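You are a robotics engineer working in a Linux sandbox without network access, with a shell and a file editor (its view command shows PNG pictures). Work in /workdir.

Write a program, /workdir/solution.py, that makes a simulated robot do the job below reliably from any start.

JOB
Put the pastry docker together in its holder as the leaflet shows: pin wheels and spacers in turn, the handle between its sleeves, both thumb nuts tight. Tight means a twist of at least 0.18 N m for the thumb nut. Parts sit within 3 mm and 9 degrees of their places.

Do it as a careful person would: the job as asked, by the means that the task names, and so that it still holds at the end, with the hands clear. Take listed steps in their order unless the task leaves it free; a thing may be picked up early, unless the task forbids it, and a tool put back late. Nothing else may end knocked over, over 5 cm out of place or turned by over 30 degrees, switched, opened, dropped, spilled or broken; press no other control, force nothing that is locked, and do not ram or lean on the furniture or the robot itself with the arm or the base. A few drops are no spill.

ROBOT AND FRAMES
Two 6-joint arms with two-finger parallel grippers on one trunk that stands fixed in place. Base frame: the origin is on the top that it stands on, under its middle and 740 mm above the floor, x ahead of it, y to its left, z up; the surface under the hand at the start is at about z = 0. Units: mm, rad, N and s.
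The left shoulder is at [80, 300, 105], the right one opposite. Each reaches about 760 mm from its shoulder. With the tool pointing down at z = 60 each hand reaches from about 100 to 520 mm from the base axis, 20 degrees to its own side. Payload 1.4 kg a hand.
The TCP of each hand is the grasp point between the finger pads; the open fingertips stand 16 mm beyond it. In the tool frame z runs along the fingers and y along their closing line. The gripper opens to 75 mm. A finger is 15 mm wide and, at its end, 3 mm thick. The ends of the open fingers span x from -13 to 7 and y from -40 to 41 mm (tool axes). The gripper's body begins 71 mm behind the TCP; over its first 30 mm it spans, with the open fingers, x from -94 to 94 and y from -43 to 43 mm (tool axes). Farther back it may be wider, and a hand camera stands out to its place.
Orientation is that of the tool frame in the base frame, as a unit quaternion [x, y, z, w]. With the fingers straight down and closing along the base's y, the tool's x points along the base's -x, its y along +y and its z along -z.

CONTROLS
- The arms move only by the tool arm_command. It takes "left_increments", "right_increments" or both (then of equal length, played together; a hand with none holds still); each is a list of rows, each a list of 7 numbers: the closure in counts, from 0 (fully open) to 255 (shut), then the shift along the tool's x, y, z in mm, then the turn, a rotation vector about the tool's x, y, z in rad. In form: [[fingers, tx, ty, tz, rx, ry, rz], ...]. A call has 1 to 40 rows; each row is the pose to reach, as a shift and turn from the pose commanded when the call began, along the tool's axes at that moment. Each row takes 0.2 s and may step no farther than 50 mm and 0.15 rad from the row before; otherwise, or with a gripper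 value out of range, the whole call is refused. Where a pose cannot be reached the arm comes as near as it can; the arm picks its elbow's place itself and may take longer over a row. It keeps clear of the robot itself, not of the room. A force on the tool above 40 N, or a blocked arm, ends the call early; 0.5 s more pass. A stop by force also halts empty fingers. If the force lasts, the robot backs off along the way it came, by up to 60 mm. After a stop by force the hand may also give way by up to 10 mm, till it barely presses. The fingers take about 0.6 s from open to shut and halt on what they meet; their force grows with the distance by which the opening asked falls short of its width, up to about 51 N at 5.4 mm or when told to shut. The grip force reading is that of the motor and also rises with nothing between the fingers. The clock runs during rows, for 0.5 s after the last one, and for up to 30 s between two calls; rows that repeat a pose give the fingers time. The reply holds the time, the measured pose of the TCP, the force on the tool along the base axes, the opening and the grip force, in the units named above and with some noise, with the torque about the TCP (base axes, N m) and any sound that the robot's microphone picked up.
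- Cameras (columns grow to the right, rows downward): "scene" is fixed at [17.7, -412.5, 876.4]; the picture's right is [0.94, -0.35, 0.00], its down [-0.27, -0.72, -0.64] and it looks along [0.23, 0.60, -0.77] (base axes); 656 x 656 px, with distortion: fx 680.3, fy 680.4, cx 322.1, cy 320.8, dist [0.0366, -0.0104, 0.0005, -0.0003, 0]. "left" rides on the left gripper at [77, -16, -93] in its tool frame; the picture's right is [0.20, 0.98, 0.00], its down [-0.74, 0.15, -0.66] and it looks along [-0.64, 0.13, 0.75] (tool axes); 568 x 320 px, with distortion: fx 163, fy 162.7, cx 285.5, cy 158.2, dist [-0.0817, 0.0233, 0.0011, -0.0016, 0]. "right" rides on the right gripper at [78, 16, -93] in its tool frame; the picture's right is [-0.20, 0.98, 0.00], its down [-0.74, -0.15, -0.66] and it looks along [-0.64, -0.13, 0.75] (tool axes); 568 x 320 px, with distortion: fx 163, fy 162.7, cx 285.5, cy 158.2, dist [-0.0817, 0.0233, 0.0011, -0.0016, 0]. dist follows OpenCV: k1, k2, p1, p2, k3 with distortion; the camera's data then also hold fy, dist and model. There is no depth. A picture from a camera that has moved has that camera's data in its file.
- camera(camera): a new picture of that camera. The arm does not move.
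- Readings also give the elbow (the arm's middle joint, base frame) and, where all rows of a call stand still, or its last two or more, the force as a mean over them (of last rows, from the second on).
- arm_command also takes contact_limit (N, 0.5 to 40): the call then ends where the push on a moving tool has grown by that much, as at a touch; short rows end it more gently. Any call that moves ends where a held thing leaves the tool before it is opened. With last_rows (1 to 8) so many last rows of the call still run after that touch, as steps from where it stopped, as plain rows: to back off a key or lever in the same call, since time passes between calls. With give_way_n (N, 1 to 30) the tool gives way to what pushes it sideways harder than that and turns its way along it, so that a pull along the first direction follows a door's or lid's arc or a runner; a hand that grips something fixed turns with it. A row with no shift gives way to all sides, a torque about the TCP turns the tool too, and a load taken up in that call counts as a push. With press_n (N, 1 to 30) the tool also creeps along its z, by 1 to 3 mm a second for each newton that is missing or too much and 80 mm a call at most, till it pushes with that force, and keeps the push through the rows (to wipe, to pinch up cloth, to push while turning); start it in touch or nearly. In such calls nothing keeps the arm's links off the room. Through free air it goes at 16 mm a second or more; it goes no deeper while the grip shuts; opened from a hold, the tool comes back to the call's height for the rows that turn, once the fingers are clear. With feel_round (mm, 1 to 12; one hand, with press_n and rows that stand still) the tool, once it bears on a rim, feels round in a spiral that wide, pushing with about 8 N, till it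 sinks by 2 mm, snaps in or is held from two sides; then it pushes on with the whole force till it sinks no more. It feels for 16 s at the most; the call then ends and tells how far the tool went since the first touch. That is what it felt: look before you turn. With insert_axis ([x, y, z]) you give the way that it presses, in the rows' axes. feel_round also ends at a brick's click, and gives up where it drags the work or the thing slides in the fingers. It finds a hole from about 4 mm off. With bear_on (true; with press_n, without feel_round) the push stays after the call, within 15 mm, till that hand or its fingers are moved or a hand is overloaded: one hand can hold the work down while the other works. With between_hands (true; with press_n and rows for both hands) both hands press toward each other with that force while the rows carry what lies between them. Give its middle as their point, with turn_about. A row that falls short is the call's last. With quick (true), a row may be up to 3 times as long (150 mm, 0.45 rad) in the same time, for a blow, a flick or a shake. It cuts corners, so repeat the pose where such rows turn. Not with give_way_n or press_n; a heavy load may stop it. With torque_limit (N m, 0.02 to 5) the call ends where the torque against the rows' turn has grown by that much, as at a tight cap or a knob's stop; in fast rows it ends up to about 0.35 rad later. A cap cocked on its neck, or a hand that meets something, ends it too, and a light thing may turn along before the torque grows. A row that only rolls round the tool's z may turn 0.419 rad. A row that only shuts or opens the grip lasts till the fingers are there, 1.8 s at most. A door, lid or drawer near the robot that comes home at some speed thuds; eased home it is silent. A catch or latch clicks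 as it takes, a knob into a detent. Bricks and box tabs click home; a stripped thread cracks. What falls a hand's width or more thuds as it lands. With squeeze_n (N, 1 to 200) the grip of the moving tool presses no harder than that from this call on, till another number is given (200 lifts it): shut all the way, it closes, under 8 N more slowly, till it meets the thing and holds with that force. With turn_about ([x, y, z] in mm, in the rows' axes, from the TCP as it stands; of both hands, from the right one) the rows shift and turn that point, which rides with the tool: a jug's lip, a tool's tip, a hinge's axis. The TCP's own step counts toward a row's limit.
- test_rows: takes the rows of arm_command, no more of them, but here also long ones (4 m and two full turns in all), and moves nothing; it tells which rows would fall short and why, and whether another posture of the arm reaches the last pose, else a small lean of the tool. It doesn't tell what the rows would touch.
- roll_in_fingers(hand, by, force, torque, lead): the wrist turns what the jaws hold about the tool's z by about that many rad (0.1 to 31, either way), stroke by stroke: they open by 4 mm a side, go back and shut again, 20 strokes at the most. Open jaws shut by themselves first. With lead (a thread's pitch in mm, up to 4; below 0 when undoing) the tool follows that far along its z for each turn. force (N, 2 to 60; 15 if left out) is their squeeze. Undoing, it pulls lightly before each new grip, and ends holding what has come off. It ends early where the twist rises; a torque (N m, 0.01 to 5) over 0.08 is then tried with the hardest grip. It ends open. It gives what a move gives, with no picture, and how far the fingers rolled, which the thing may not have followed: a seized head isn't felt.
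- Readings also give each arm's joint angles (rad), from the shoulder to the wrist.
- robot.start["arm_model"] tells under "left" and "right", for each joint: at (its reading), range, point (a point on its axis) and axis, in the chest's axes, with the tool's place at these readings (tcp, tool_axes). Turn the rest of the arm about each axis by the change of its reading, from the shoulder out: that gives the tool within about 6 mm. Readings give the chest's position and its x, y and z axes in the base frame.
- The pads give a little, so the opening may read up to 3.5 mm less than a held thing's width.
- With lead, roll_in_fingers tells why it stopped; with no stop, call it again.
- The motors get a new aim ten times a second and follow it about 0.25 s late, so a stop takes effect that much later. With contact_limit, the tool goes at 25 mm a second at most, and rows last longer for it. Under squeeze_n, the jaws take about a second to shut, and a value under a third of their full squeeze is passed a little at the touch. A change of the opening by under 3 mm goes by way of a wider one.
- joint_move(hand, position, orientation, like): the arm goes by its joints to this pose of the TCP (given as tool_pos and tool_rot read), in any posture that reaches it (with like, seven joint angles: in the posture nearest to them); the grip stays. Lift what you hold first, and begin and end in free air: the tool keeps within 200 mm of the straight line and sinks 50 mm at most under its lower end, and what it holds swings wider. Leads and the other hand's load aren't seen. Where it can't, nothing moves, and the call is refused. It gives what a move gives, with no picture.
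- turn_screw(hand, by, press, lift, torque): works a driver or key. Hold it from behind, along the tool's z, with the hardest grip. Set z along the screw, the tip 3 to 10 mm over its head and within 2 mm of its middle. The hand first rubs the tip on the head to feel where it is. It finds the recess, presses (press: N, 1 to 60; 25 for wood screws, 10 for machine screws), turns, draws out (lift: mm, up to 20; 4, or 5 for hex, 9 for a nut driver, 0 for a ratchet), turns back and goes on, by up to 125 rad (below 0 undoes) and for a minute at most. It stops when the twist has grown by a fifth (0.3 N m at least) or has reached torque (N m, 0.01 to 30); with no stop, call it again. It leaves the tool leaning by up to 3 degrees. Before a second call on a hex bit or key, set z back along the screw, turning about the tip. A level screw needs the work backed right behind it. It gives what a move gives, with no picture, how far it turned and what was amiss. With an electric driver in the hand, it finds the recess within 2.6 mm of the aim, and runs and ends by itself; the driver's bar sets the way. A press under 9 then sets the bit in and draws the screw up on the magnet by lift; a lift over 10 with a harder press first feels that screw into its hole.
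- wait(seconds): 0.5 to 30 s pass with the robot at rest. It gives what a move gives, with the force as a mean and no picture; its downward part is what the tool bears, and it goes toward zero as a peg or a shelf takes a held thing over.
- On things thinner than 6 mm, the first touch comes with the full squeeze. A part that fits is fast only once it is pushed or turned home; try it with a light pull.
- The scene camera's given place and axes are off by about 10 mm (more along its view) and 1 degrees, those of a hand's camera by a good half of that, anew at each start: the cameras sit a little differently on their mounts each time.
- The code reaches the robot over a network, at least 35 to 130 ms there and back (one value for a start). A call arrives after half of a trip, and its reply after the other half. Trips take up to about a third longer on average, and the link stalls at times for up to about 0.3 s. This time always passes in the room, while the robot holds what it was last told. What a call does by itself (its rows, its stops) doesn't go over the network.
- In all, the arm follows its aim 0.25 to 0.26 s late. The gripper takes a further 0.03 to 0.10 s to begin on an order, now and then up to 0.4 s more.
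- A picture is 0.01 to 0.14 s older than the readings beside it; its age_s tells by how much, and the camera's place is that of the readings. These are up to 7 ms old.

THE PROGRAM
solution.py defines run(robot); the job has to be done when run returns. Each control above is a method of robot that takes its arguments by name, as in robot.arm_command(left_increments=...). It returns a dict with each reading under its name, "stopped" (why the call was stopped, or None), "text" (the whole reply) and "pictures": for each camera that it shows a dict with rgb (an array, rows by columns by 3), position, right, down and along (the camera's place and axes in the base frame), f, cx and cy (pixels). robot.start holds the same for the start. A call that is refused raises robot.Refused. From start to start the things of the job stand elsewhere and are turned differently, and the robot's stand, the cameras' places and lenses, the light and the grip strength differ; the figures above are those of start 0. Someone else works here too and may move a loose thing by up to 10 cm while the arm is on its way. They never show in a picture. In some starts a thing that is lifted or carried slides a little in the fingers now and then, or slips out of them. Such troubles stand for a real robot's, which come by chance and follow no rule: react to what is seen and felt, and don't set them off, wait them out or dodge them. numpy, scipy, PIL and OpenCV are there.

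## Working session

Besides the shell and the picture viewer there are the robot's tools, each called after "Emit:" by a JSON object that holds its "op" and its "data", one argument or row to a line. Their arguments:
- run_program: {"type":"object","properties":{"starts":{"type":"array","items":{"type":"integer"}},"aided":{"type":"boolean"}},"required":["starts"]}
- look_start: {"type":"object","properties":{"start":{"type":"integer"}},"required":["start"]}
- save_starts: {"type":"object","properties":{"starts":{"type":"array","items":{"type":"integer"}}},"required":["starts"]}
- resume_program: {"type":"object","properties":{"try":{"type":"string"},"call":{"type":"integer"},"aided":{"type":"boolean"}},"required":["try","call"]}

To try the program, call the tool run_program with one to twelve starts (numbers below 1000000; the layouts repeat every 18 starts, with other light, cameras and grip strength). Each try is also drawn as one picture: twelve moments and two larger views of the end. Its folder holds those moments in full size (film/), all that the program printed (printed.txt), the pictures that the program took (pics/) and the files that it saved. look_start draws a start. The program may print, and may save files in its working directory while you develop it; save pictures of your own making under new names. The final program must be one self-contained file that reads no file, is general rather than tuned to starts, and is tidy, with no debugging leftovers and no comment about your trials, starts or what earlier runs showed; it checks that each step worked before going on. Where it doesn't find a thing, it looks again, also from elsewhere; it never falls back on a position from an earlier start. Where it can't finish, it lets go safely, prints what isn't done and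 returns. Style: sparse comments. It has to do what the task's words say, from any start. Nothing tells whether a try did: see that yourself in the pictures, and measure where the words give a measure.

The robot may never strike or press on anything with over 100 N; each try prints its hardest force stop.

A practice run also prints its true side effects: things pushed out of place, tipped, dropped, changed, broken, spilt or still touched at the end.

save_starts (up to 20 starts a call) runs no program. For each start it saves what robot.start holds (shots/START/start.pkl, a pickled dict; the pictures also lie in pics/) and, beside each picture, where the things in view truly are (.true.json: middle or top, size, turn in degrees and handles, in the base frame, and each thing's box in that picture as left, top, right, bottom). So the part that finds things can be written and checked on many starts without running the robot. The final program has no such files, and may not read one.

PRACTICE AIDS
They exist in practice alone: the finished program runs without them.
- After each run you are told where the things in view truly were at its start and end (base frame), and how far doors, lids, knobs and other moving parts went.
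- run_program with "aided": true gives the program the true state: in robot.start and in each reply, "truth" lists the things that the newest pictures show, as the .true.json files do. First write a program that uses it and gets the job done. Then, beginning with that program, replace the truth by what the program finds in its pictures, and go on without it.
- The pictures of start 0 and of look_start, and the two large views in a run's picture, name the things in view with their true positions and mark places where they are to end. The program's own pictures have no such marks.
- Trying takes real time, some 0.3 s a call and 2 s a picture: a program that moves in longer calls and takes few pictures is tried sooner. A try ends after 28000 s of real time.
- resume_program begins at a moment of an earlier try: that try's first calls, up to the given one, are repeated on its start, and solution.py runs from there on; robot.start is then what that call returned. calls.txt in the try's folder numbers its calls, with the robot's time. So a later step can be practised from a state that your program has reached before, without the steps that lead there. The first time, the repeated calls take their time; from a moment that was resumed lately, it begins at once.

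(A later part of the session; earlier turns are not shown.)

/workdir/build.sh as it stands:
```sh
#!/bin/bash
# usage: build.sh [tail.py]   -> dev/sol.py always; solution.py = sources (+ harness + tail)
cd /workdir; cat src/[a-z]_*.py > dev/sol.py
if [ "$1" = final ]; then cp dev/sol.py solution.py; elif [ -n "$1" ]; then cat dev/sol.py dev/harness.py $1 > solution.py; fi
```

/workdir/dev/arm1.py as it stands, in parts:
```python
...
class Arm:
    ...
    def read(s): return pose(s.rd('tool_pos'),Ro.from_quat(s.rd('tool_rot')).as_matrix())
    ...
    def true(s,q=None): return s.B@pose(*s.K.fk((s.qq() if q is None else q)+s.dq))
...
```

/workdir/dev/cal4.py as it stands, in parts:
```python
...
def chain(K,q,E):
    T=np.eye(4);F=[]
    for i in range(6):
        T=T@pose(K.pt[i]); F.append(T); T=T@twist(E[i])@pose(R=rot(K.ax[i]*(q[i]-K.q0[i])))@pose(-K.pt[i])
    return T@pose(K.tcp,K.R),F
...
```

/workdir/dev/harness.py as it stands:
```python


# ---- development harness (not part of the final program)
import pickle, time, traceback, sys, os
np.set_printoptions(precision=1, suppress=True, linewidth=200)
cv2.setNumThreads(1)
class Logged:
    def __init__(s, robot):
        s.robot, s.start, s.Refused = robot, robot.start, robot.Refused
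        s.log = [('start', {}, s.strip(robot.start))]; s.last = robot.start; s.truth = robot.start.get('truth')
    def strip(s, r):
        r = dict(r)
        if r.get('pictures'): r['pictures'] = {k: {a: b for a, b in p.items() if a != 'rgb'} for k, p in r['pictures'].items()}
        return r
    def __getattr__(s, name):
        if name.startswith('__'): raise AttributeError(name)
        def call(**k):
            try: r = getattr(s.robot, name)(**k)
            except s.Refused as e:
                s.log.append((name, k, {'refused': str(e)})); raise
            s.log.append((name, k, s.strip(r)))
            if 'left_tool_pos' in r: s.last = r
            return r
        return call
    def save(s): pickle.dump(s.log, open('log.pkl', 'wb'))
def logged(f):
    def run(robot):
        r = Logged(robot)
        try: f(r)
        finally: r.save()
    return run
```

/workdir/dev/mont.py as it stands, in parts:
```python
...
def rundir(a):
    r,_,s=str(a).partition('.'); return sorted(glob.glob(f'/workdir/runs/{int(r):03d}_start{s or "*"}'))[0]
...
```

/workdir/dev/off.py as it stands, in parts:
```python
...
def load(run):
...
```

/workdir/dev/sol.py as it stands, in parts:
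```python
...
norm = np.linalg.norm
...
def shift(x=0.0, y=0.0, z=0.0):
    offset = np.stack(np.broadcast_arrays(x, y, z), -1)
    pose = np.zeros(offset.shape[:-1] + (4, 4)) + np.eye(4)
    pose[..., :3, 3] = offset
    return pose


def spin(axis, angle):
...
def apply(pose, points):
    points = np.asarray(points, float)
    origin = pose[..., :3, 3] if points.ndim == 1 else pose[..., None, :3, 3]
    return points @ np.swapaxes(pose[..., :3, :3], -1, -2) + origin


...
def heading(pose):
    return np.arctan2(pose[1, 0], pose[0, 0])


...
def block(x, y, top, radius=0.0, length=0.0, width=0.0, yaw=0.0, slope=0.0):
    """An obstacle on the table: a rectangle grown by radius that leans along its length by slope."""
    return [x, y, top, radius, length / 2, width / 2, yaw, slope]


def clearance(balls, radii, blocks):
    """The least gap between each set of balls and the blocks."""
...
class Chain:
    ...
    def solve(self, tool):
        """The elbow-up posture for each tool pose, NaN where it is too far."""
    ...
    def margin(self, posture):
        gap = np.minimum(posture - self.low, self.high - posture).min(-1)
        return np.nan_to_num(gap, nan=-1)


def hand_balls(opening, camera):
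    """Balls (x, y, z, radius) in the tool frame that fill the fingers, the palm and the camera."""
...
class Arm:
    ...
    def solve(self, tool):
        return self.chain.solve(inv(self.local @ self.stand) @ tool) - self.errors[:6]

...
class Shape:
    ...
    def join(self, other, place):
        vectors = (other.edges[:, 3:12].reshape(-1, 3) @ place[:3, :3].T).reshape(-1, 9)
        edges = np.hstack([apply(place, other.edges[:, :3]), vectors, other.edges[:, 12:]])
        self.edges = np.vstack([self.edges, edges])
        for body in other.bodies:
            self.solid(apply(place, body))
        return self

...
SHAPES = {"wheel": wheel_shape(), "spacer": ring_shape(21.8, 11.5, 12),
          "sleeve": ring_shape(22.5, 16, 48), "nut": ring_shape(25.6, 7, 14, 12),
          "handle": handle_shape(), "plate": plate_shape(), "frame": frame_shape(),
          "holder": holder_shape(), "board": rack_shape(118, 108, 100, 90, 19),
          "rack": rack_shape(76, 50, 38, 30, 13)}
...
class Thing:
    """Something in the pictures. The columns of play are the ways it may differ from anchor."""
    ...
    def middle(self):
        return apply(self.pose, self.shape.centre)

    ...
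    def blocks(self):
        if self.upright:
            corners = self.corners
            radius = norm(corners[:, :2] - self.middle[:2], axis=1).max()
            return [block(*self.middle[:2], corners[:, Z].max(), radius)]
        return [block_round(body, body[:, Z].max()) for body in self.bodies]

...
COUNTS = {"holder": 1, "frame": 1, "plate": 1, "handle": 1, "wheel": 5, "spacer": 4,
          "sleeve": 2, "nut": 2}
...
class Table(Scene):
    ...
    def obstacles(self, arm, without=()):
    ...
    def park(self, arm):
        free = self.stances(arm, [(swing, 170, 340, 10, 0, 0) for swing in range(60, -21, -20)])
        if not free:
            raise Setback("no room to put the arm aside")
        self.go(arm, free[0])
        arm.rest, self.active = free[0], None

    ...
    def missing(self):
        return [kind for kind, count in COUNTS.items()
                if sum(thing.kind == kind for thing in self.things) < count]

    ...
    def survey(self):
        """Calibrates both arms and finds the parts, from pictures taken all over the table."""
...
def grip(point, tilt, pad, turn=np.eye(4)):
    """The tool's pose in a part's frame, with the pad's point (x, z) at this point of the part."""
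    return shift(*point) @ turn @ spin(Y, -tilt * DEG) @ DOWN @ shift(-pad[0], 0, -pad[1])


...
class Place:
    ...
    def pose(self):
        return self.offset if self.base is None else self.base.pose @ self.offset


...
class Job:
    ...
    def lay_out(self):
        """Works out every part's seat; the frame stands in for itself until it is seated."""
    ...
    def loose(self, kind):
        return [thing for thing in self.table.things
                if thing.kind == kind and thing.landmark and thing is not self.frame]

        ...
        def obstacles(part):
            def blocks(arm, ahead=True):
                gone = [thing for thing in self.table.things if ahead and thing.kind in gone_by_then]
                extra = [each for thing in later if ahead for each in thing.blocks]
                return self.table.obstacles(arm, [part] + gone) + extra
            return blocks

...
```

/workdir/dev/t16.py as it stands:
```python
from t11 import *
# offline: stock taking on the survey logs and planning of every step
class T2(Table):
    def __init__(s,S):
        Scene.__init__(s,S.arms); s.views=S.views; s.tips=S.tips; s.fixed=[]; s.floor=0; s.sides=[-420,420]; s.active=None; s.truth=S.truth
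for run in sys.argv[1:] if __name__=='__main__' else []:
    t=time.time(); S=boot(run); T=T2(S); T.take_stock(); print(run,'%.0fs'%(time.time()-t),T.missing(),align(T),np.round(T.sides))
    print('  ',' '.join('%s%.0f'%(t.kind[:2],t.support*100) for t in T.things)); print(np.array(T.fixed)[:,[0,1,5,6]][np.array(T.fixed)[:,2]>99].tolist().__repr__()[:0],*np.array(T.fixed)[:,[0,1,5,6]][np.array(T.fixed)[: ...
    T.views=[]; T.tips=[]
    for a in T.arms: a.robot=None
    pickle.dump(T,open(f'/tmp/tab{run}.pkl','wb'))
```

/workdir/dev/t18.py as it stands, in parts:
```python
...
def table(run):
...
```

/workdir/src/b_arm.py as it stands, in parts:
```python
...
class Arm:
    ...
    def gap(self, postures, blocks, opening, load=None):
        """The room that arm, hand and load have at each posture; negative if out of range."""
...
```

```bash
cd /workdir; cat > dev/t19.py <<'E'
from t18 import *
def why(arm,q,blocks,op,T=None):
    if not arm.chain.margin(q)>0.02: return 'range %s'%np.degrees(q).round()
    base=arm.gap(q[None],[],op)[0]; g=[arm.gap(q[None],[b],op)[0] for b in blocks]; i=int(np.argmin(g))
    return 'own %.0f'%base if g[i]>=base-1e-6 else '%.0f %s'%(g[i],np.round(blocks[i],1))
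if __name__=='__main__':
  J=table(sys.argv[1]); T=J.table
  fr=J.loose('frame')[0]; costs,grips=map(np.array,zip(*GRIPS['frame']))
  for arm in T.arms:
    for nm,tools,hs in(('pick',fr.pose@grips,[65,30,0]),('place',J.places[0].pose@grips,J.places[0].heights)):
        for tool in tools:
            q=arm.solve(shift(z=np.array(hs))@tool); hand=hand_balls(32,arm.drawn_mount[:3,3])
            print(arm.side,nm,tool[:3,3],np.degrees(q[0]).round(),why(arm,q[0],T.obstacles(arm,[fr]),32),why(arm,q[-1],T.obstacles(arm,[fr]),32))
E
cd dev; python3 t19.py 22.0 | grep -v "left pick";  python3 t19.py 23.5
```

```text
left place [280.5 141.8  71.4] [ -72.  -21.   71.  -82.   59. -126.] range [ -72.  -21.   71.  -82.   59. -126.] range [ -72.  -11.   75.  -95.   59. -126.]
left place [281.1 141.8  71.9] [ -70.  -23.   66.  -70.   52. -123.] range [ -70.  -23.   66.  -70.   52. -123.] range [ -70.  -16.   71.  -81.   52. -123.]
left place [281.7 141.8  72.4] [ -67.  -25.   61.  -60.   45. -123.] range [ -67.  -25.   61.  -60.   45. -123.] range [ -68.  -19.   67.  -71.   45. -122.]
left place [282.4 141.8  72.7] [ -64.  -25.   57.  -53.   38. -123.] range [ -64.  -25.   57.  -53.   38. -123.] range [ -64.  -21.   62.  -62.   38. -123.]
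right pick [ 411.1 -124.9   28.5] [ 22.  25. -10. -17.  24.  82.] own 60 8 [ 444.  -139.6    4.6    0.    54.    59.     0.3    0. ]
right pick [ 411.3 -125.4   27.9] [ 19.  25.  -8. -17.  31.  85.] own 60 8 [ 444.  -139.6    4.6    0.    54.    59.     0.3    0. ]
right pick [ 411.4 -125.8   27.3] [ 16.  26.  -7. -17.  38.  89.] own 60 8 [ 444.  -139.6    4.6    0.    54.    59.     0.3    0. ]
right pick [ 411.5 -126.2   26.6] [ 13.  27.  -6. -16.  45.  93.] 52 [ 347.5 -292.5   62.     0.    15.    22.5    1.6    0. ] 9 [ 444.  -139.6    4.6    0.    54.    59.     0.3    0. ]
right place [280.5 141.8  71.4] [ 84.  41.  -6. -48. -65. 105.] -22 [ 99.7 368.9 900.  100.   79.4   0.    1.    0. ] -22 [ 99.7 368.9 900.  100.   79.4   0.    1.    0. ]
right place [281.1 141.8  71.9] [ 83.  40.  -9. -41. -58. 104.] -19 [ 99.7 368.9 900.  100.   79.4   0.    1.    0. ] -19 [ 99.7 368.9 900.  100.   79.4   0.    1.    0. ]
right place [281.7 141.8  72.4] [ 82.  40. -13. -35. -51. 104.] -13 [ 99.7 368.9 900.  100.   79.4   0.    1.    0. ] -13 [ 99.7 368.9 900.  100.   79.4   0.    1.    0. ]
right place [282.4 141.8  72.7] [ 80.  39. -17. -30. -44. 104.] -6 [ 99.7 368.9 900.  100.   79.4   0.    1.    0. ] -6 [ 99.7 368.9 900.  100.   79.4   0.    1.    0. ]
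left pick [380.7  92.4  28.5] [-38.  36. -26.   6.  20. 135.] range [-38.  36. -26.   6.  20. 135.] range [-38.  37. -13.  -8.  19. 135.]
left pick [380.7  91.9  27.9] [-40.  42. -35.  14.  24. 139.] range [-40.  42. -35.  14.  24. 139.] range [-40.  43. -21.  -0.  23. 139.]
left pick [380.8  91.4  27.3] [-42.  50. -45.  24.  27. 143.] range [-42.  50. -45.  24.  27. 143.] range [-42.  49. -29.   9.  27. 143.]
left pick [380.8  91.1  26.6] [-44.  59. -59.  36.  30. 148.] range [-44.  59. -59.  36.  30. 148.] range [-44.  57. -39.  19.  30. 148.]
left place [269.  346.4  71.4] [ 45. -89.  87. -54. -38. 156.] range [ 45. -89.  87. -54. -38. 156.] range [ 45. -98.  93. -52. -38. 155.]
left place [269.6 346.5  71.9] [ 41. -80.  81. -53. -32. 154.] range [ 41. -80.  81. -53. -32. 154.] range [ 41. -83.  88. -56. -32. 154.]
left place [270.2 346.5  72.3] [ 36. -71.  75. -50. -26. 154.] range [ 36. -71.  75. -50. -26. 154.] range [ 36. -73.  83. -55. -26. 154.]
left place [270.9 346.5  72.7] [ 31. -64.  70. -46. -20. 155.] range [ 31. -64.  70. -46. -20. 155.] range [ 32. -65.  77. -52. -20. 155.]
right pick [380.7  92.4  28.5] [ 47.  47. -46. -20.  19.  44.] own 60 8 [410.7  72.6   4.5   0.   54.   59.    0.1   0. ]
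right pick [380.7  91.9  27.9] [ 46.  40. -32. -32.  24.  44.] 57 [343.8 -97.5  62.    0.   35.   28.8   1.6   0. ] 8 [410.7  72.6   4.5   0.   54.   59.    0.1   0. ]
right pick [380.8  91.4  27.3] [ 44.  35. -21. -42.  30.  43.] 42 [343.8 -97.5  62.    0.   35.   28.8   1.6   0. ] 8 [410.7  72.6   4.5   0.   54.   59.    0.1   0. ]
right pick [380.8  91.1  26.6] [ 42.  31. -11. -53.  36.  42.] 29 [343.8 -97.5  62.    0.   35.   28.8   1.6   0. ] 9 [410.7  72.6   4.5   0.   54.   59.    0.1   0. ]
right place [269.  346.4  71.4] [ 86.  nan  nan  nan -64. 100.] range [ 86.  nan  nan  nan -64. 100.] range [ 86.  nan  nan  nan -64. 100.]
right place [269.6 346.5  71.9] [ 85.  nan  nan  nan -57.  99.] range [ 85.  nan  nan  nan -57.  99.] range [ 85.  nan  nan  nan -57.  99.]
right place [270.2 346.5  72.3] [ 85.  nan  nan  nan -50.  98.] range [ 85.  nan  nan  nan -50.  98.] range [ 85.  nan  nan  nan -50.  98.]
right place [270.9 346.5  72.7] [ 84.  nan  nan  nan -43.  99.] range [ 84.  nan  nan  nan -43.  99.] range [ 84.  nan  nan  nan -43.  99.]
```

```bash
cd /workdir; cat > dev/t20.py <<'E'
from t19 import *
J=table('23.5'); T=J.table; L,R=T.arms
for a in T.arms: a.errors*=0
print(L.chain.base,L.chain.links,L.chain.flange[:3,3])
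def fg(h,tilt,flip,rod=BAR,pad=(-2,6)):
    if flip: return grip((rod,0,h),-tilt,pad,spin(X,np.pi/2)@spin(Z,np.pi/2))
    return grip((rod,0,h),tilt,pad,spin(X,np.pi/2)@spin(Z,-np.pi/2))
fr=Thing('frame',shift(),None)
for flip in(0,1):
  for h in(45,70,95,115):
    o=[]
    for tilt in(0,12,20,26,33,40,47):
        hb=hand_balls(32,L.drawn_mount[:3,3]); g=fg(h,tilt,flip); P=apply(g,hb[:,:3])
        lying=RESTS['frame'][0]
        o.append('%d: self%3.0f tab%3.0f brd%3.0f'%(tilt,clearance(P[None],hb[:,3],fr.blocks)[0],(apply(lying,P)[:,2]-hb[:,3]).min(),clearance(apply(ON_BOARD,P)[None],hb[:,3],Thing('board',shift(),None).blocks+[block(0,0,0,900)])[0]))
    print(flip,h,' | '.join(o))
for x in(250,280):
 for y in(220,260,300,340,380):
  print(x,y,end=': ')
  for h in(70,95,115):
   for tilt in(26,33,40):
    tool=shift(x,y,22)@spin(Z,-np.pi/2)@fg(h,tilt,1); q=L.solve(shift(z=np.array([31,0]))@tool)
    print('%3.0f/%3.0f'%(np.degrees(L.chain.margin(q).min()),L.gap(q,[],24).min()),end=' ')
   print('|',end=' ')
  print()
E
cd dev; python3 t20.py
```

```text
[ 60.  299.8  64. ] [[ 60.  299.8  64. ]
 [ 20.    0.   40.9]
 [  0.    0.  264.1]
 [245.    0.   60. ]
 [  0.    0.  -74. ]
 [  0.    0.    0. ]] [ -44.1   -0.  -166.3]
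0 45 0: self 11 tab  1 brd 10 | 12: self 11 tab  1 brd  9 | 20: self 11 tab  0 brd  9 | 26: self 11 tab  0 brd  9 | 33: self 11 tab  0 brd  8 | 40: self 11 tab  0 brd  9 | 47: self 11 tab-10 brd  9
0 70 0: self 11 tab -1 brd 10 | 12: self 11 tab -1 brd  9 | 20: self 11 tab -2 brd  9 | 26: self 11 tab -2 brd  9 | 33: self 11 tab -2 brd  8 | 40: self 11 tab -2 brd  9 | 47: self 11 tab-12 brd  9
0 95 0: self 11 tab -3 brd 10 | 12: self 11 tab -4 brd  9 | 20: self 11 tab -4 brd  9 | 26: self 11 tab -4 brd  9 | 33: self 11 tab -4 brd  8 | 40: self 11 tab -4 brd  9 | 47: self 11 tab-15 brd  8
0 115 0: self 11 tab -5 brd -2 | 12: self 11 tab -5 brd -4 | 20: self 11 tab -6 brd -5 | 26: self 11 tab -6 brd -4 | 33: self 11 tab -6 brd -3 | 40: self 11 tab -5 brd -2 | 47: self 11 tab-16 brd -2
1 45 0: self 11 tab  2 brd  8 | 12: self 11 tab  3 brd  7 | 20: self 11 tab  5 brd  6 | 26: self 11 tab  5 brd  5 | 33: self 11 tab  4 brd  5 | 40: self  6 tab -8 brd  2 | 47: self -4 tab-19 brd -7
1 70 0: self 11 tab  0 brd 10 | 12: self 11 tab  1 brd 11 | 20: self 11 tab  2 brd 12 | 26: self 11 tab  3 brd 13 | 33: self 11 tab  2 brd 10 | 40: self 11 tab-10 brd  4 | 47: self 11 tab-21 brd -1
1 95 0: self 11 tab -2 brd 10 | 12: self 11 tab -1 brd 11 | 20: self 11 tab  0 brd  9 | 26: self 11 tab  1 brd  8 | 33: self 11 tab -0 brd  6 | 40: self 11 tab-12 brd  4 | 47: self 11 tab-24 brd  1
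1 115 0: self 11 tab -4 brd  2 | 12: self 11 tab -2 brd  3 | 20: self 11 tab -1 brd  3 | 26: self 11 tab -1 brd  3 | 33: self 11 tab -2 brd  2 | 40: self 11 tab-14 brd  2 | 47: self 11 tab-25 brd  1
250 220:  18/ 46  23/ 45  28/ 46 |  24/ 47  29/ 45  33/ 46 |  28/ 46  33/ 47  33/ 51 | 
250 260:  14/ 12  19/ 10  24/ 11 |  20/ 12  25/ 10  30/ 12 |  25/ 11  30/ 12  35/ 18 | 
250 300:   8/-17  17/-19  22/-18 |  12/-16  20/-19  28/-16 |  14/-18  22/-15  30/ -8 | 
250 340:   5/-30  15/-34  22/-34 |   9/-29  18/-34  27/-31 |  12/-31  21/-29  29/-20 | 
250 380:  13/-20  18/-24  23/-24 |  19/-19  24/-24  29/-22 |  21/-21  27/-20  34/-12 | 
280 220:  17/ 60  23/ 60  28/ 60 |  22/ 60  28/ 60  34/ 60 |  27/ 60  33/ 60  38/ 60 | 
280 260:  13/ 31  19/ 29  25/ 30 |  19/ 32  25/ 29  30/ 30 |  24/ 31  29/ 31  35/ 35 | 
280 300:  11/  9  17/  6  23/  6 |  17/  9  23/  6  29/  7 |  22/  8  28/  8  33/ 14 | 
280 340:  11/ -1  17/ -4  22/ -5 |  17/ -1  23/ -5  28/ -3 |  21/ -2  27/ -2  33/  4 | 
280 380:  12/  6  18/  3  24/  2 |  18/  6  24/  2  30/  4 |  23/  5  29/  5  34/ 10 | 
```

```bash
cd /workdir; cat >> dev/harness.py <<'E'
class Pk(pickle.Pickler):
    def persistent_id(s, o):
        if isinstance(o, Logged): return ('robot', 0)
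        if isinstance(o, type) and o.__module__ == Job.__module__ and globals().get(o.__name__) is o: return ('cls', o.__name__)
        if isinstance(o, Shape):
            for k, v in SHAPES.items():
                if v is o: return ('shape', k)
def checkpoint(job, name):
    t = job.table; tips, t.tips = t.tips, []
    replies = [a.reply for a in t.arms]
    for a in t.arms: a.reply = {k: v for k, v in a.reply.items() if k != 'pictures'}
    with open(f'ck_{name}.pkl', 'wb') as f: Pk(f).dump(job)
    t.tips = tips
def restore(path, robot):
    class U(pickle.Unpickler):
        def persistent_load(s, p): return robot if p[0] == 'robot' else globals()[p[1]] if p[0] == 'cls' else SHAPES[p[1]]
    return U(open(path, 'rb')).load()
def now(job): return '[%d %.0fs]' % (len(job.table.robot.log) - 1, job.table.robot.last['time'])
E
cat > dev/r1.py <<'E'
@logged
def run(robot):
    job = Job(robot); T = job.table
    try:
        T.survey(); T.park(T.active); job.lay_out(); checkpoint(job, 'survey')
    except Setback as e: traceback.print_exc(file=sys.stdout)
    print(now(job), 'missing', T.missing(), 'sides', np.round(T.sides), 'cpu %.0f' % time.process_time(), 'holder', [(t.pose[:2, 3], round(np.degrees(heading(t.pose)))) for t in T.things if t.kind == 'holder'])
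    print(' '.join('%s%.0f' % (t.kind[:2], t.support * 100) for t in T.things))
E
./build.sh dev/r1.py
```

```text
(no output)
```

Emit:
{"op": "run_program", "data": {
  "starts": [1,5,17,8,9,10,11,12,13]
}}

```text
start 1: the program ran to its end; ended at 170 s after 100 calls; force stops 0; side effects: none; picture: runs/024_start1/film.png
truly, at the start (base frame, mm): docker frame middle [328.0, -9.0, 24.0], turned -161.0 degrees; pin wheel middle [170.0, 414.0, 7.0], turned 74.0 degrees; spacer ring middle [149.0, 240.0, 6.0], turned 79.0 degrees; pin wheel middle [116.0, 559.0, 7.0], turned 140.0 degrees; spacer ring middle [391.0, 267.0, 6.0], turned 27.0 degrees; pin wheel middle [219.0, 640.0, 7.0], turned 109.0 degrees; spacer ring middle [248.0, 437.0, 6.0], turned -106.0 degrees; pin wheel middle [209.0, 558.0, 7.0], turned -179.0 degrees; spacer ring middle [369.0, 475.0, 6.0], turned -102.0 degrees; pin wheel middle [346.0, 555.0, 7.0], turned 82.0 degrees; long sleeve middle [259.0, 163.0, 24.0], turned 127.0 degrees; long sleeve middle [436.0, 216.0, 24.0], turned -137.0 degrees; docker handle middle [119.0, 45.0, 12.0], turned -59.0 degrees; cheek plate middle [324.0, 399.0, 16.0], turned -77.0 degrees; thumb nut middle [289.0, 298.0, 7.0], turned 69.0 degrees; thumb nut middle [378.0, 208.0, 7.0], turned 64.0 degrees
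truly, at the end (base frame, mm): docker frame middle [328.0, -9.0, 24.0], turned -161.0 degrees; pin wheel middle [170.0, 414.0, 7.0], turned 74.0 degrees; spacer ring middle [149.0, 240.0, 6.0], turned 79.0 degrees; pin wheel middle [116.0, 559.0, 7.0], turned 140.0 degrees; spacer ring middle [391.0, 267.0, 6.0], turned 27.0 degrees; pin wheel middle [219.0, 640.0, 7.0], turned 109.0 degrees; spacer ring middle [248.0, 437.0, 6.0], turned -106.0 degrees; pin wheel middle [209.0, 558.0, 7.0], turned -179.0 degrees; spacer ring middle [369.0, 475.0, 6.0], turned -102.0 degrees; pin wheel middle [346.0, 555.0, 7.0], turned 82.0 degrees; long sleeve middle [259.0, 163.0, 24.0], turned 127.0 degrees; long sleeve middle [436.0, 216.0, 24.0], turned -137.0 degrees; docker handle middle [119.0, 45.0, 12.0], turned -59.0 degrees; cheek plate middle [324.0, 399.0, 16.0], turned -77.0 degrees; thumb nut middle [289.0, 298.0, 7.0], turned 69.0 degrees; thumb nut middle [378.0, 208.0, 7.0], turned 64.0 degrees
[100 170s] missing [] sides [-420.  760.] cpu 37 holder [(array([249.4, 313. ]), -92)]
ho83 fr46 pl73 ha67 wh90 wh80 wh78 wh76 wh60 sp96 sp86 sp84 sp79 sl70 sl63 nu84 nu84 bo0 ra0

start 5: the program ran to its end; ended at 176 s after 100 calls; force stops 0; side effects: none; picture: runs/024_start5/film.png
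truly, at the start (base frame, mm): docker frame middle [413.0, 75.0, 24.0], turned -175.0 degrees; pin wheel middle [241.0, 498.0, 7.0], turned 87.0 degrees; spacer ring middle [82.0, 690.0, 6.0], turned 23.0 degrees; pin wheel middle [239.0, 595.0, 7.0], turned 108.0 degrees; spacer ring middle [383.0, 506.0, 6.0], turned -49.0 degrees; pin wheel middle [285.0, 726.0, 7.0], turned 173.0 degrees; spacer ring middle [151.0, 575.0, 6.0], turned 113.0 degrees; pin wheel middle [442.0, 609.0, 7.0], turned 152.0 degrees; spacer ring middle [248.0, 801.0, 6.0], turned 89.0 degrees; pin wheel middle [451.0, 471.0, 7.0], turned -163.0 degrees; long sleeve middle [407.0, 290.0, 24.0], turned 27.0 degrees; long sleeve middle [434.0, 192.0, 24.0], turned 102.0 degrees; docker handle middle [182.0, 191.0, 12.0], turned -74.0 degrees; cheek plate middle [399.0, 375.0, 16.0], turned -70.0 degrees; thumb nut middle [258.0, 280.0, 7.0], turned 79.0 degrees; cocoa dough coil middle [376.0, -345.0, 22.0], turned -130.0 degrees
truly, at the end (base frame, mm): docker frame middle [413.0, 75.0, 24.0], turned -175.0 degrees; pin wheel middle [241.0, 498.0, 7.0], turned 87.0 degrees; spacer ring middle [82.0, 690.0, 6.0], turned 23.0 degrees; pin wheel middle [239.0, 595.0, 7.0], turned 108.0 degrees; spacer ring middle [383.0, 506.0, 6.0], turned -49.0 degrees; pin wheel middle [285.0, 726.0, 7.0], turned 173.0 degrees; spacer ring middle [151.0, 575.0, 6.0], turned 113.0 degrees; pin wheel middle [442.0, 609.0, 7.0], turned 152.0 degrees; spacer ring middle [248.0, 801.0, 6.0], turned 89.0 degrees; pin wheel middle [451.0, 471.0, 7.0], turned -163.0 degrees; long sleeve middle [407.0, 290.0, 24.0], turned 27.0 degrees; long sleeve middle [434.0, 192.0, 24.0], turned 102.0 degrees; docker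 handle middle [182.0, 191.0, 12.0], turned -74.0 degrees; cheek plate middle [399.0, 375.0, 16.0], turned -70.0 degrees; thumb nut middle [258.0, 280.0, 7.0], turned 79.0 degrees; thumb nut middle [269.0, 172.0, 7.0], turned 77.0 degrees
[100 176s] missing [] sides [-420.  942.] cpu 49 holder [(array([273.2, 375.4]), -89)]
ho62 fr49 pl72 ha76 wh83 wh79 wh77 wh75 wh65 sp79 sp71 sl63 sl52 nu85 nu56 sp53 sp70 bo0 ra0

start 17: the program ran to its end; ended at 168 s after 100 calls; force stops 0; side effects: none; picture: runs/024_start17/film.png
truly, at the start (base frame, mm): docker frame middle [449.0, -53.0, 24.0], turned 177.0 degrees; pin wheel middle [186.0, 286.0, 7.0], turned 61.0 degrees; spacer ring middle [421.0, 479.0, 6.0], turned 147.0 degrees; pin wheel middle [156.0, 432.0, 7.0], turned 128.0 degrees; spacer ring middle [95.0, 560.0, 6.0], turned -15.0 degrees; pin wheel middle [221.0, 533.0, 7.0], turned 79.0 degrees; spacer ring middle [546.0, 519.0, 6.0], turned -111.0 degrees; pin wheel middle [350.0, 549.0, 7.0], turned -108.0 degrees; spacer ring middle [340.0, 443.0, 6.0], turned 75.0 degrees; pin wheel middle [248.0, 422.0, 7.0], turned -163.0 degrees; long sleeve middle [330.0, 240.0, 24.0], turned 114.0 degrees; long sleeve middle [350.0, 63.0, 24.0], turned 164.0 degrees; docker handle middle [168.0, 128.0, 12.0], turned -137.0 degrees; cheek plate middle [417.0, 270.0, 16.0], turned -60.0 degrees; thumb nut middle [293.0, 143.0, 7.0], turned 112.0 degrees; thumb nut middle [412.0, 154.0, 7.0], turned -128.0 degrees
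truly, at the end (base frame, mm): docker frame middle [449.0, -53.0, 24.0], turned 177.0 degrees; pin wheel middle [186.0, 286.0, 7.0], turned 61.0 degrees; spacer ring middle [421.0, 479.0, 6.0], turned 147.0 degrees; pin wheel middle [156.0, 432.0, 7.0], turned 128.0 degrees; pin wheel middle [221.0, 533.0, 7.0], turned 79.0 degrees; spacer ring middle [546.0, 519.0, 6.0], turned -111.0 degrees; pin wheel middle [350.0, 549.0, 7.0], turned -108.0 degrees; spacer ring middle [340.0, 443.0, 6.0], turned 75.0 degrees; pin wheel middle [248.0, 422.0, 7.0], turned -163.0 degrees; long sleeve middle [330.0, 240.0, 24.0], turned 114.0 degrees; long sleeve middle [350.0, 63.0, 24.0], turned 164.0 degrees; docker handle middle [168.0, 128.0, 12.0], turned -137.0 degrees; cheek plate middle [417.0, 270.0, 16.0], turned -60.0 degrees; thumb nut middle [293.0, 143.0, 7.0], turned 112.0 degrees; thumb nut middle [412.0, 154.0, 7.0], turned -128.0 degrees; cube tin middle [241.0, -295.0, 28.0], turned -86.0 degrees
[100 168s] missing [] sides [-420.  690.] cpu 40 holder [(array([284. , 272.3]), -91)]
ho76 fr54 pl55 ha74 wh83 wh81 wh78 wh72 wh71 sp93 sp92 sp86 sp70 sl82 sl74 nu78 nu74 bo0 ra0

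start 8: the program ran to its end; ended at 173 s after 100 calls; force stops 0; side effects: none; picture: runs/024_start8/film.png
truly, at the start (base frame, mm): docker frame middle [421.0, -321.0, 24.0], turned 165.0 degrees; pin wheel middle [147.0, 41.0, 7.0], turned 62.0 degrees; spacer ring middle [194.0, -68.0, 6.0], turned 98.0 degrees; pin wheel middle [250.0, 107.0, 7.0], turned 136.0 degrees; spacer ring middle [356.0, 77.0, 6.0], turned -2.0 degrees; pin wheel middle [156.0, 285.0, 7.0], turned 147.0 degrees; spacer ring middle [484.0, 338.0, 6.0], turned 14.0 degrees; pin wheel middle [246.0, 201.0, 7.0], turned 167.0 degrees; spacer ring middle [105.0, 180.0, 6.0], turned 120.0 degrees; pin wheel middle [386.0, 190.0, 7.0], turned -170.0 degrees; long sleeve middle [409.0, -47.0, 24.0], turned 120.0 degrees; long sleeve middle [422.0, -159.0, 24.0], turned 118.0 degrees; docker handle middle [144.0, -143.0, 12.0], turned -164.0 degrees; cheek plate middle [346.0, -36.0, 16.0], turned -90.0 degrees; thumb nut middle [261.0, -129.0, 7.0], turned 73.0 degrees; thumb nut middle [310.0, -236.0, 7.0], turned 76.0 degrees
truly, at the end (base frame, mm): docker frame middle [421.0, -321.0, 24.0], turned 165.0 degrees; pin wheel middle [147.0, 41.0, 7.0], turned 62.0 degrees; spacer ring middle [194.0, -68.0, 6.0], turned 98.0 degrees; pin wheel middle [250.0, 107.0, 7.0], turned 136.0 degrees; spacer ring middle [356.0, 77.0, 6.0], turned -2.0 degrees; pin wheel middle [156.0, 285.0, 7.0], turned 147.0 degrees; spacer ring middle [484.0, 338.0, 6.0], turned 14.0 degrees; pin wheel middle [246.0, 201.0, 7.0], turned 167.0 degrees; spacer ring middle [105.0, 180.0, 6.0], turned 120.0 degrees; pin wheel middle [386.0, 190.0, 7.0], turned -170.0 degrees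; long sleeve middle [409.0, -47.0, 24.0], turned 120.0 degrees; long sleeve middle [422.0, -159.0, 24.0], turned 118.0 degrees; docker handle middle [144.0, -143.0, 12.0], turned -164.0 degrees; cheek plate middle [346.0, -36.0, 16.0], turned -90.0 degrees; cube tin middle [241.0, -500.0, 28.0], turned -93.0 degrees; cube tin middle [241.0, -595.0, 28.0], turned -86.0 degrees
[100 173s] missing [] sides [-883.  474.] cpu 43 holder [(array([280. , -24.1]), -89)]
ho72 fr44 pl77 ha92 wh77 wh77 wh70 wh61 wh58 sp92 sp78 sp69 sp60 sl74 sl61 nu77 nu64 bo0 ra0

start 9: the program ran to its end; ended at 212 s after 95 calls; force stops 0; side effects: none; picture: runs/024_start9/film.png
truly, at the start (base frame, mm): docker frame middle [387.0, -327.0, 24.0], turned 176.0 degrees; pin wheel middle [175.0, 9.0, 7.0], turned 96.0 degrees; spacer ring middle [355.0, 31.0, 6.0], turned 149.0 degrees; pin wheel middle [249.0, 106.0, 7.0], turned 131.0 degrees; spacer ring middle [351.0, 348.0, 6.0], turned 99.0 degrees; pin wheel middle [243.0, 256.0, 7.0], turned 143.0 degrees; spacer ring middle [467.0, 228.0, 6.0], turned 177.0 degrees; pin wheel middle [350.0, 250.0, 7.0], turned 140.0 degrees; spacer ring middle [138.0, 126.0, 6.0], turned -134.0 degrees; pin wheel middle [364.0, 139.0, 7.0], turned -143.0 degrees; long sleeve middle [355.0, -53.0, 24.0], turned -15.0 degrees; long sleeve middle [482.0, -121.0, 24.0], turned 62.0 degrees; docker handle middle [175.0, -352.0, 12.0], turned -91.0 degrees; cheek plate middle [428.0, 33.0, 16.0], turned -76.0 degrees; thumb nut middle [342.0, -159.0, 7.0], turned 83.0 degrees; thumb nut middle [243.0, -214.0, 7.0], turned 71.0 degrees
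truly, at the end (base frame, mm): docker frame middle [387.0, -327.0, 24.0], turned 176.0 degrees; pin wheel middle [175.0, 9.0, 7.0], turned 96.0 degrees; spacer ring middle [355.0, 31.0, 6.0], turned 149.0 degrees; pin wheel middle [249.0, 106.0, 7.0], turned 131.0 degrees; spacer ring middle [351.0, 348.0, 6.0], turned 99.0 degrees; pin wheel middle [243.0, 256.0, 7.0], turned 143.0 degrees; spacer ring middle [467.0, 228.0, 6.0], turned 177.0 degrees; pin wheel middle [350.0, 250.0, 7.0], turned 140.0 degrees; spacer ring middle [138.0, 126.0, 6.0], turned -134.0 degrees; pin wheel middle [364.0, 139.0, 7.0], turned -143.0 degrees; long sleeve middle [355.0, -53.0, 24.0], turned -15.0 degrees; long sleeve middle [482.0, -121.0, 24.0], turned 62.0 degrees; docker handle middle [175.0, -352.0, 12.0], turned -91.0 degrees; cheek plate middle [428.0, 33.0, 16.0], turned -76.0 degrees; thumb nut middle [342.0, -159.0, 7.0], turned 83.0 degrees; thumb nut middle [243.0, -214.0, 7.0], turned 71.0 degrees
[95 212s] missing ['nut'] sides [-588.  489.] cpu 103 holder [(array([290.5, -16.5]), -89)]
ho76 fr49 pl71 ha70 wh90 wh87 wh85 wh80 wh79 sp93 sp87 sp86 sp83 sl73 sl73 nu59 bo0 ra0

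start 10: the program ran to its end; ended at 129 s after 81 calls; force stops 0; side effects: none; picture: runs/024_start10/film.png
truly, at the start (base frame, mm): docker frame middle [458.0, -445.0, 24.0], turned 168.0 degrees; pin wheel middle [250.0, 6.0, 7.0], turned 86.0 degrees; spacer ring middle [500.0, -210.0, 6.0], turned 171.0 degrees; pin wheel middle [192.0, 84.0, 7.0], turned 96.0 degrees; spacer ring middle [197.0, -122.0, 6.0], turned 49.0 degrees; pin wheel middle [300.0, 229.0, 7.0], turned 146.0 degrees; spacer ring middle [419.0, 225.0, 6.0], turned 68.0 degrees; pin wheel middle [474.0, 82.0, 7.0], turned 167.0 degrees; spacer ring middle [462.0, 0.0, 6.0], turned -108.0 degrees; pin wheel middle [386.0, 50.0, 7.0], turned -178.0 degrees; long sleeve middle [296.0, -241.0, 24.0], turned 93.0 degrees; long sleeve middle [428.0, -267.0, 24.0], turned 71.0 degrees; docker handle middle [209.0, -391.0, 12.0], turned -151.0 degrees; cheek plate middle [417.0, -83.0, 16.0], turned -125.0 degrees; thumb nut middle [306.0, -295.0, 7.0], turned -59.0 degrees; thumb nut middle [429.0, -218.0, 7.0], turned 101.0 degrees
truly, at the end (base frame, mm): docker frame middle [458.0, -445.0, 24.0], turned 168.0 degrees; pin wheel middle [250.0, 6.0, 7.0], turned 86.0 degrees; spacer ring middle [500.0, -210.0, 6.0], turned 171.0 degrees; pin wheel middle [192.0, 84.0, 7.0], turned 96.0 degrees; spacer ring middle [197.0, -122.0, 6.0], turned 49.0 degrees; pin wheel middle [300.0, 229.0, 7.0], turned 146.0 degrees; spacer ring middle [419.0, 225.0, 6.0], turned 68.0 degrees; pin wheel middle [474.0, 82.0, 7.0], turned 167.0 degrees; spacer ring middle [462.0, 0.0, 6.0], turned -108.0 degrees; pin wheel middle [386.0, 50.0, 7.0], turned -178.0 degrees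; long sleeve middle [296.0, -241.0, 24.0], turned 93.0 degrees; long sleeve middle [428.0, -267.0, 24.0], turned 71.0 degrees; docker handle middle [209.0, -391.0, 12.0], turned -151.0 degrees; cheek plate middle [417.0, -83.0, 16.0], turned -125.0 degrees; thumb nut middle [306.0, -295.0, 7.0], turned -59.0 degrees; thumb nut middle [429.0, -218.0, 7.0], turned 101.0 degrees
[81 129s] missing [] sides [-610.  420.] cpu 31 holder [(array([ 276.7, -125. ]), -89)]
ho78 fr53 pl85 ha83 wh91 wh90 wh75 wh70 wh65 sp92 sp90 sp73 sp71 sl74 sl60 nu79 nu74 bo0 ra0

start 11: the program ran to its end; ended at 177 s after 100 calls; force stops 0; side effects: none; picture: runs/024_start11/film.png
truly, at the start (base frame, mm): docker frame middle [427.0, -134.0, 24.0], turned 165.0 degrees; pin wheel middle [233.0, 311.0, 7.0], turned 83.0 degrees; spacer ring middle [148.0, 118.0, 6.0], turned 76.0 degrees; pin wheel middle [211.0, 401.0, 7.0], turned 118.0 degrees; spacer ring middle [206.0, 202.0, 6.0], turned 29.0 degrees; pin wheel middle [204.0, 507.0, 7.0], turned 172.0 degrees; spacer ring middle [394.0, 539.0, 6.0], turned 120.0 degrees; pin wheel middle [452.0, 447.0, 7.0], turned -156.0 degrees; spacer ring middle [369.0, 293.0, 6.0], turned -159.0 degrees; pin wheel middle [353.0, 399.0, 7.0], turned -173.0 degrees; long sleeve middle [385.0, 100.0, 24.0], turned 90.0 degrees; long sleeve middle [385.0, 151.0, 24.0], turned 121.0 degrees; docker handle middle [161.0, -88.0, 12.0], turned 137.0 degrees; cheek plate middle [468.0, 205.0, 16.0], turned -87.0 degrees; thumb nut middle [338.0, 84.0, 7.0], turned 21.0 degrees; thumb nut middle [273.0, 47.0, 7.0], turned 81.0 degrees
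truly, at the end (base frame, mm): docker frame middle [427.0, -134.0, 24.0], turned 165.0 degrees; pin wheel middle [233.0, 311.0, 7.0], turned 83.0 degrees; spacer ring middle [148.0, 118.0, 6.0], turned 76.0 degrees; pin wheel middle [211.0, 401.0, 7.0], turned 118.0 degrees; spacer ring middle [206.0, 202.0, 6.0], turned 29.0 degrees; pin wheel middle [204.0, 507.0, 7.0], turned 172.0 degrees; spacer ring middle [394.0, 539.0, 6.0], turned 120.0 degrees; pin wheel middle [452.0, 447.0, 7.0], turned -156.0 degrees; spacer ring middle [369.0, 293.0, 6.0], turned -159.0 degrees; pin wheel middle [353.0, 399.0, 7.0], turned -173.0 degrees; long sleeve middle [385.0, 100.0, 24.0], turned 90.0 degrees; long sleeve middle [385.0, 151.0, 24.0], turned 121.0 degrees; docker handle middle [161.0, -88.0, 12.0], turned 137.0 degrees; cheek plate middle [468.0, 205.0, 16.0], turned -87.0 degrees; thumb nut middle [338.0, 84.0, 7.0], turned 21.0 degrees; thumb nut middle [273.0, 47.0, 7.0], turned 81.0 degrees
[100 177s] missing [] sides [-420.  668.] cpu 61 holder [(array([282.3, 172.6]), -89)]
ho70 fr49 ha58 wh87 wh87 wh81 wh73 wh60 sp94 sp92 sp89 sp70 sl82 sl72 nu88 nu88 pl83 bo0 ra0

start 12: the program ran to its end; ended at 136 s after 81 calls; force stops 0; side effects: none; picture: runs/024_start12/film.png
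truly, at the start (base frame, mm): docker frame middle [437.0, -329.0, 24.0], turned -180.0 degrees; pin wheel middle [263.0, 105.0, 7.0], turned 105.0 degrees; spacer ring middle [152.0, 52.0, 6.0], turned 36.0 degrees; pin wheel middle [263.0, 195.0, 7.0], turned 113.0 degrees; spacer ring middle [212.0, -23.0, 6.0], turned -69.0 degrees; pin wheel middle [183.0, 323.0, 7.0], turned 122.0 degrees; spacer ring middle [122.0, 122.0, 6.0], turned 68.0 degrees; pin wheel middle [378.0, 257.0, 7.0], turned 82.0 degrees; spacer ring middle [452.0, 134.0, 6.0], turned 170.0 degrees; pin wheel middle [361.0, 157.0, 7.0], turned -180.0 degrees; long sleeve middle [379.0, -50.0, 24.0], turned 80.0 degrees; long sleeve middle [460.0, -166.0, 24.0], turned 17.0 degrees; docker handle middle [281.0, -251.0, 12.0], turned 95.0 degrees; cheek plate middle [372.0, 32.0, 16.0], turned -110.0 degrees; thumb nut middle [450.0, -94.0, 7.0], turned 72.0 degrees; thumb nut middle [328.0, -75.0, 7.0], turned 128.0 degrees
truly, at the end (base frame, mm): docker frame middle [437.0, -329.0, 24.0], turned -180.0 degrees; pin wheel middle [263.0, 105.0, 7.0], turned 105.0 degrees; spacer ring middle [152.0, 52.0, 6.0], turned 36.0 degrees; pin wheel middle [263.0, 195.0, 7.0], turned 113.0 degrees; spacer ring middle [212.0, -23.0, 6.0], turned -69.0 degrees; pin wheel middle [183.0, 323.0, 7.0], turned 122.0 degrees; spacer ring middle [122.0, 122.0, 6.0], turned 68.0 degrees; pin wheel middle [378.0, 257.0, 7.0], turned 82.0 degrees; spacer ring middle [452.0, 134.0, 6.0], turned 170.0 degrees; pin wheel middle [361.0, 157.0, 7.0], turned -180.0 degrees; long sleeve middle [379.0, -50.0, 24.0], turned 80.0 degrees; long sleeve middle [460.0, -166.0, 24.0], turned 17.0 degrees; docker handle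 middle [281.0, -251.0, 12.0], turned 95.0 degrees; cheek plate middle [372.0, 32.0, 16.0], turned -110.0 degrees; thumb nut middle [450.0, -94.0, 7.0], turned 72.0 degrees; thumb nut middle [328.0, -75.0, 7.0], turned 128.0 degrees
[81 136s] missing [] sides [-490.  450.] cpu 32 holder [(array([278.6, -25.3]), -89)]
ho75 fr51 pl83 ha74 wh78 wh77 wh68 wh66 wh61 sp86 sp86 sp83 sp80 sl83 sl67 nu78 nu70 bo0 ra0

start 13: the program ran to its end; ended at 138 s after 81 calls; force stops 0; side effects: none; picture: runs/024_start13/film.png
truly, at the start (base frame, mm): docker frame middle [445.0, -336.0, 24.0], turned 173.0 degrees; pin wheel middle [174.0, 58.0, 7.0], turned 55.0 degrees; spacer ring middle [389.0, -58.0, 6.0], turned 23.0 degrees; pin wheel middle [161.0, 222.0, 7.0], turned 128.0 degrees; spacer ring middle [433.0, -186.0, 6.0], turned -130.0 degrees; pin wheel middle [261.0, 168.0, 7.0], turned 127.0 degrees; spacer ring middle [212.0, -77.0, 6.0], turned 167.0 degrees; pin wheel middle [441.0, 227.0, 7.0], turned 136.0 degrees; spacer ring middle [451.0, 300.0, 6.0], turned -160.0 degrees; pin wheel middle [350.0, 156.0, 7.0], turned -158.0 degrees; long sleeve middle [438.0, 4.0, 24.0], turned 93.0 degrees; long sleeve middle [487.0, -93.0, 24.0], turned 95.0 degrees; docker handle middle [282.0, -271.0, 12.0], turned -102.0 degrees; cheek plate middle [367.0, 44.0, 16.0], turned -106.0 degrees; thumb nut middle [275.0, -163.0, 7.0], turned 98.0 degrees; thumb nut middle [379.0, -216.0, 7.0], turned 19.0 degrees
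truly, at the end (base frame, mm): docker frame middle [445.0, -336.0, 24.0], turned 173.0 degrees; pin wheel middle [174.0, 58.0, 7.0], turned 55.0 degrees; spacer ring middle [389.0, -58.0, 6.0], turned 23.0 degrees; pin wheel middle [161.0, 222.0, 7.0], turned 128.0 degrees; spacer ring middle [433.0, -186.0, 6.0], turned -130.0 degrees; pin wheel middle [261.0, 168.0, 7.0], turned 127.0 degrees; spacer ring middle [212.0, -77.0, 6.0], turned 167.0 degrees; pin wheel middle [441.0, 227.0, 7.0], turned 136.0 degrees; spacer ring middle [451.0, 300.0, 6.0], turned -160.0 degrees; pin wheel middle [350.0, 156.0, 7.0], turned -158.0 degrees; long sleeve middle [438.0, 4.0, 24.0], turned 93.0 degrees; long sleeve middle [487.0, -93.0, 24.0], turned 95.0 degrees; docker handle middle [282.0, -271.0, 12.0], turned -102.0 degrees; cheek plate middle [367.0, 44.0, 16.0], turned -106.0 degrees; thumb nut middle [275.0, -163.0, 7.0], turned 98.0 degrees; thumb nut middle [379.0, -216.0, 7.0], turned 19.0 degrees
[81 138s] missing [] sides [-519.  422.] cpu 32 holder [(array([289.1, -32.4]), -91)]
ho82 fr55 pl87 ha44 wh87 wh86 wh83 wh81 wh79 sp90 sp86 sp82 sp79 sl74 sl71 nu77 nu63 bo0 ra0
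```

```bash
cd /workdir; ls runs/024_start9 | head -20; cat dev/mont.py | head -20; cat > dev/ck.py <<'E'
from off import *
import re,json
exec(open('/workdir/dev/harness.py').read())
NM={'docker frame':'frame','pin wheel':'wheel','spacer ring':'spacer','long sleeve':'sleeve','docker handle':'handle','cheek plate':'plate','thumb nut':'nut'}
def truth(s):
    T={}
    for f in glob.glob(f'/workdir/shots/{s%18}/pics/*.true.json'):
        for t in json.load(open(f))['things']: T[(t['name'],tuple(np.round(t['centre'])))]=t
    return [(NM.get(n,n),np.array(c)) for n,c in T]
def getjob(run,name='survey'): return restore(rundir(run)+f'/ck_{name}.pkl',None)
if __name__=='__main__':
  for run in sys.argv[1:]:
    J=getjob(run); tr=truth(int(run.split('.')[1])); print(run,'fixed',[np.round(b[:6]).tolist() for b in J.table.fixed if b[2]>99])
    for t in J.table.things:
        d=min([norm(c[:2]-t.middle[:2]) for k,c in tr if k==t.kind],default=-1)
        if d>22: print('   odd',t.kind,t.middle,round(t.support,2))
    for k,c in tr:
        if k in COUNTS and min([norm(c[:2]-t.middle[:2]) for t in J.table.things if k==t.kind],default=99)>22: print('   miss',k,c)
E
cd dev; python3 ck.py 24.1 24.5 24.17 24.8 24.9 24.10 24.11 24.12 24.13
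```

```text
calls.txt
ck_survey.pkl
film
film.png
log.pkl
pics
printed.txt
solution.py
import sys,cv2,numpy as np,glob,os
def mont(ims,out,cols=2,k=1.5,labels=None):
    o=[]
    for i,im in enumerate(ims):
        im=cv2.resize(im,None,fx=k,fy=k,interpolation=cv2.INTER_CUBIC if k>1 else cv2.INTER_AREA) if k!=1 else im.copy()
        if labels: cv2.putText(im,str(labels[i]),(5,20),0,.6,(255,0,255),2)
        o.append(im)
    H=max(i.shape[0] for i in o);W=max(i.shape[1] for i in o)
    o=[np.pad(i,((0,H-i.shape[0]),(0,W-i.shape[1]),(0,0))) for i in o]
    while len(o)%cols: o.append(o[0]*0)
    cv2.imwrite(out,np.vstack([np.hstack(o[i:i+cols]) for i in range(0,len(o),cols)]))
def rundir(a):
    r,_,s=str(a).partition('.'); return sorted(glob.glob(f'/workdir/runs/{int(r):03d}_start{s or "*"}'))[0]
if __name__=='__main__':
    run=rundir(sys.argv[1]); cols=int(sys.argv[2]); k=float(sys.argv[3])
    crop=None; a=sys.argv[4:]
    if a and ',' in a[0]: crop=list(map(int,a[0].split(','))); a=a[1:]
    f=[]
    for x in a:
        if '-' in x:
24.1 fixed [[584.0, -514.0, 300.0, 0.0, 150.0, 209.0], [656.0, 292.0, 300.0, 0.0, 150.0, 216.0]]
   odd plate [344.4 389.4  15.5] 0.73
   odd wheel [140.5 555.6   7. ] 0.8
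   odd wheel [246.6 634.5   7. ] 0.78
   odd wheel [371.2 545.3   7. ] 0.76
   odd wheel [234.5 552.8   7. ] 0.6
   odd spacer [391.7 464.4   6. ] 0.86
   odd spacer [269.4 430.1   6. ] 0.79
   miss wheel [116. 559.   7.]
   miss wheel [219. 640.   7.]
   miss spacer [248. 437.   6.]
   miss wheel [209. 558.   7.]
   miss spacer [369. 475.   6.]
   miss wheel [346. 555.   7.]
   miss plate [324. 399.  16.]
24.5 fixed [[648.0, -469.0, 300.0, 0.0, 150.0, 247.0], [654.0, 371.0, 300.0, 0.0, 150.0, 219.0]]
   odd nut [264.6 176.8   7. ] 0.56
   miss spacer [ 82. 690.   6.]
24.17 fixed [[628.0, -532.0, 300.0, 0.0, 150.0, 190.0], [674.0, 234.0, 300.0, 0.0, 150.0, 219.0]]
24.8 fixed [[644.0, 72.0, 300.0, 0.0, 150.0, 213.0]]
   odd frame [ 269.1 -714.4   24. ] 0.44
   miss frame [ 421. -321.   24.]
24.9 fixed [[691.0, -16.0, 300.0, 0.0, 150.0, 212.0]]
   odd frame [ 403.2 -312.    24. ] 0.49
   miss frame [ 387. -327.   24.]
   miss nut [ 243. -214.    7.]
24.10 fixed [[681.0, -91.0, 300.0, 0.0, 150.0, 214.0]]
24.11 fixed [[651.0, -578.0, 300.0, 0.0, 150.0, 146.0], [671.0, 165.0, 300.0, 0.0, 150.0, 216.0]]
24.12 fixed [[668.0, 44.0, 300.0, 0.0, 150.0, 214.0]]
24.13 fixed [[694.0, -68.0, 300.0, 0.0, 150.0, 213.0]]
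```

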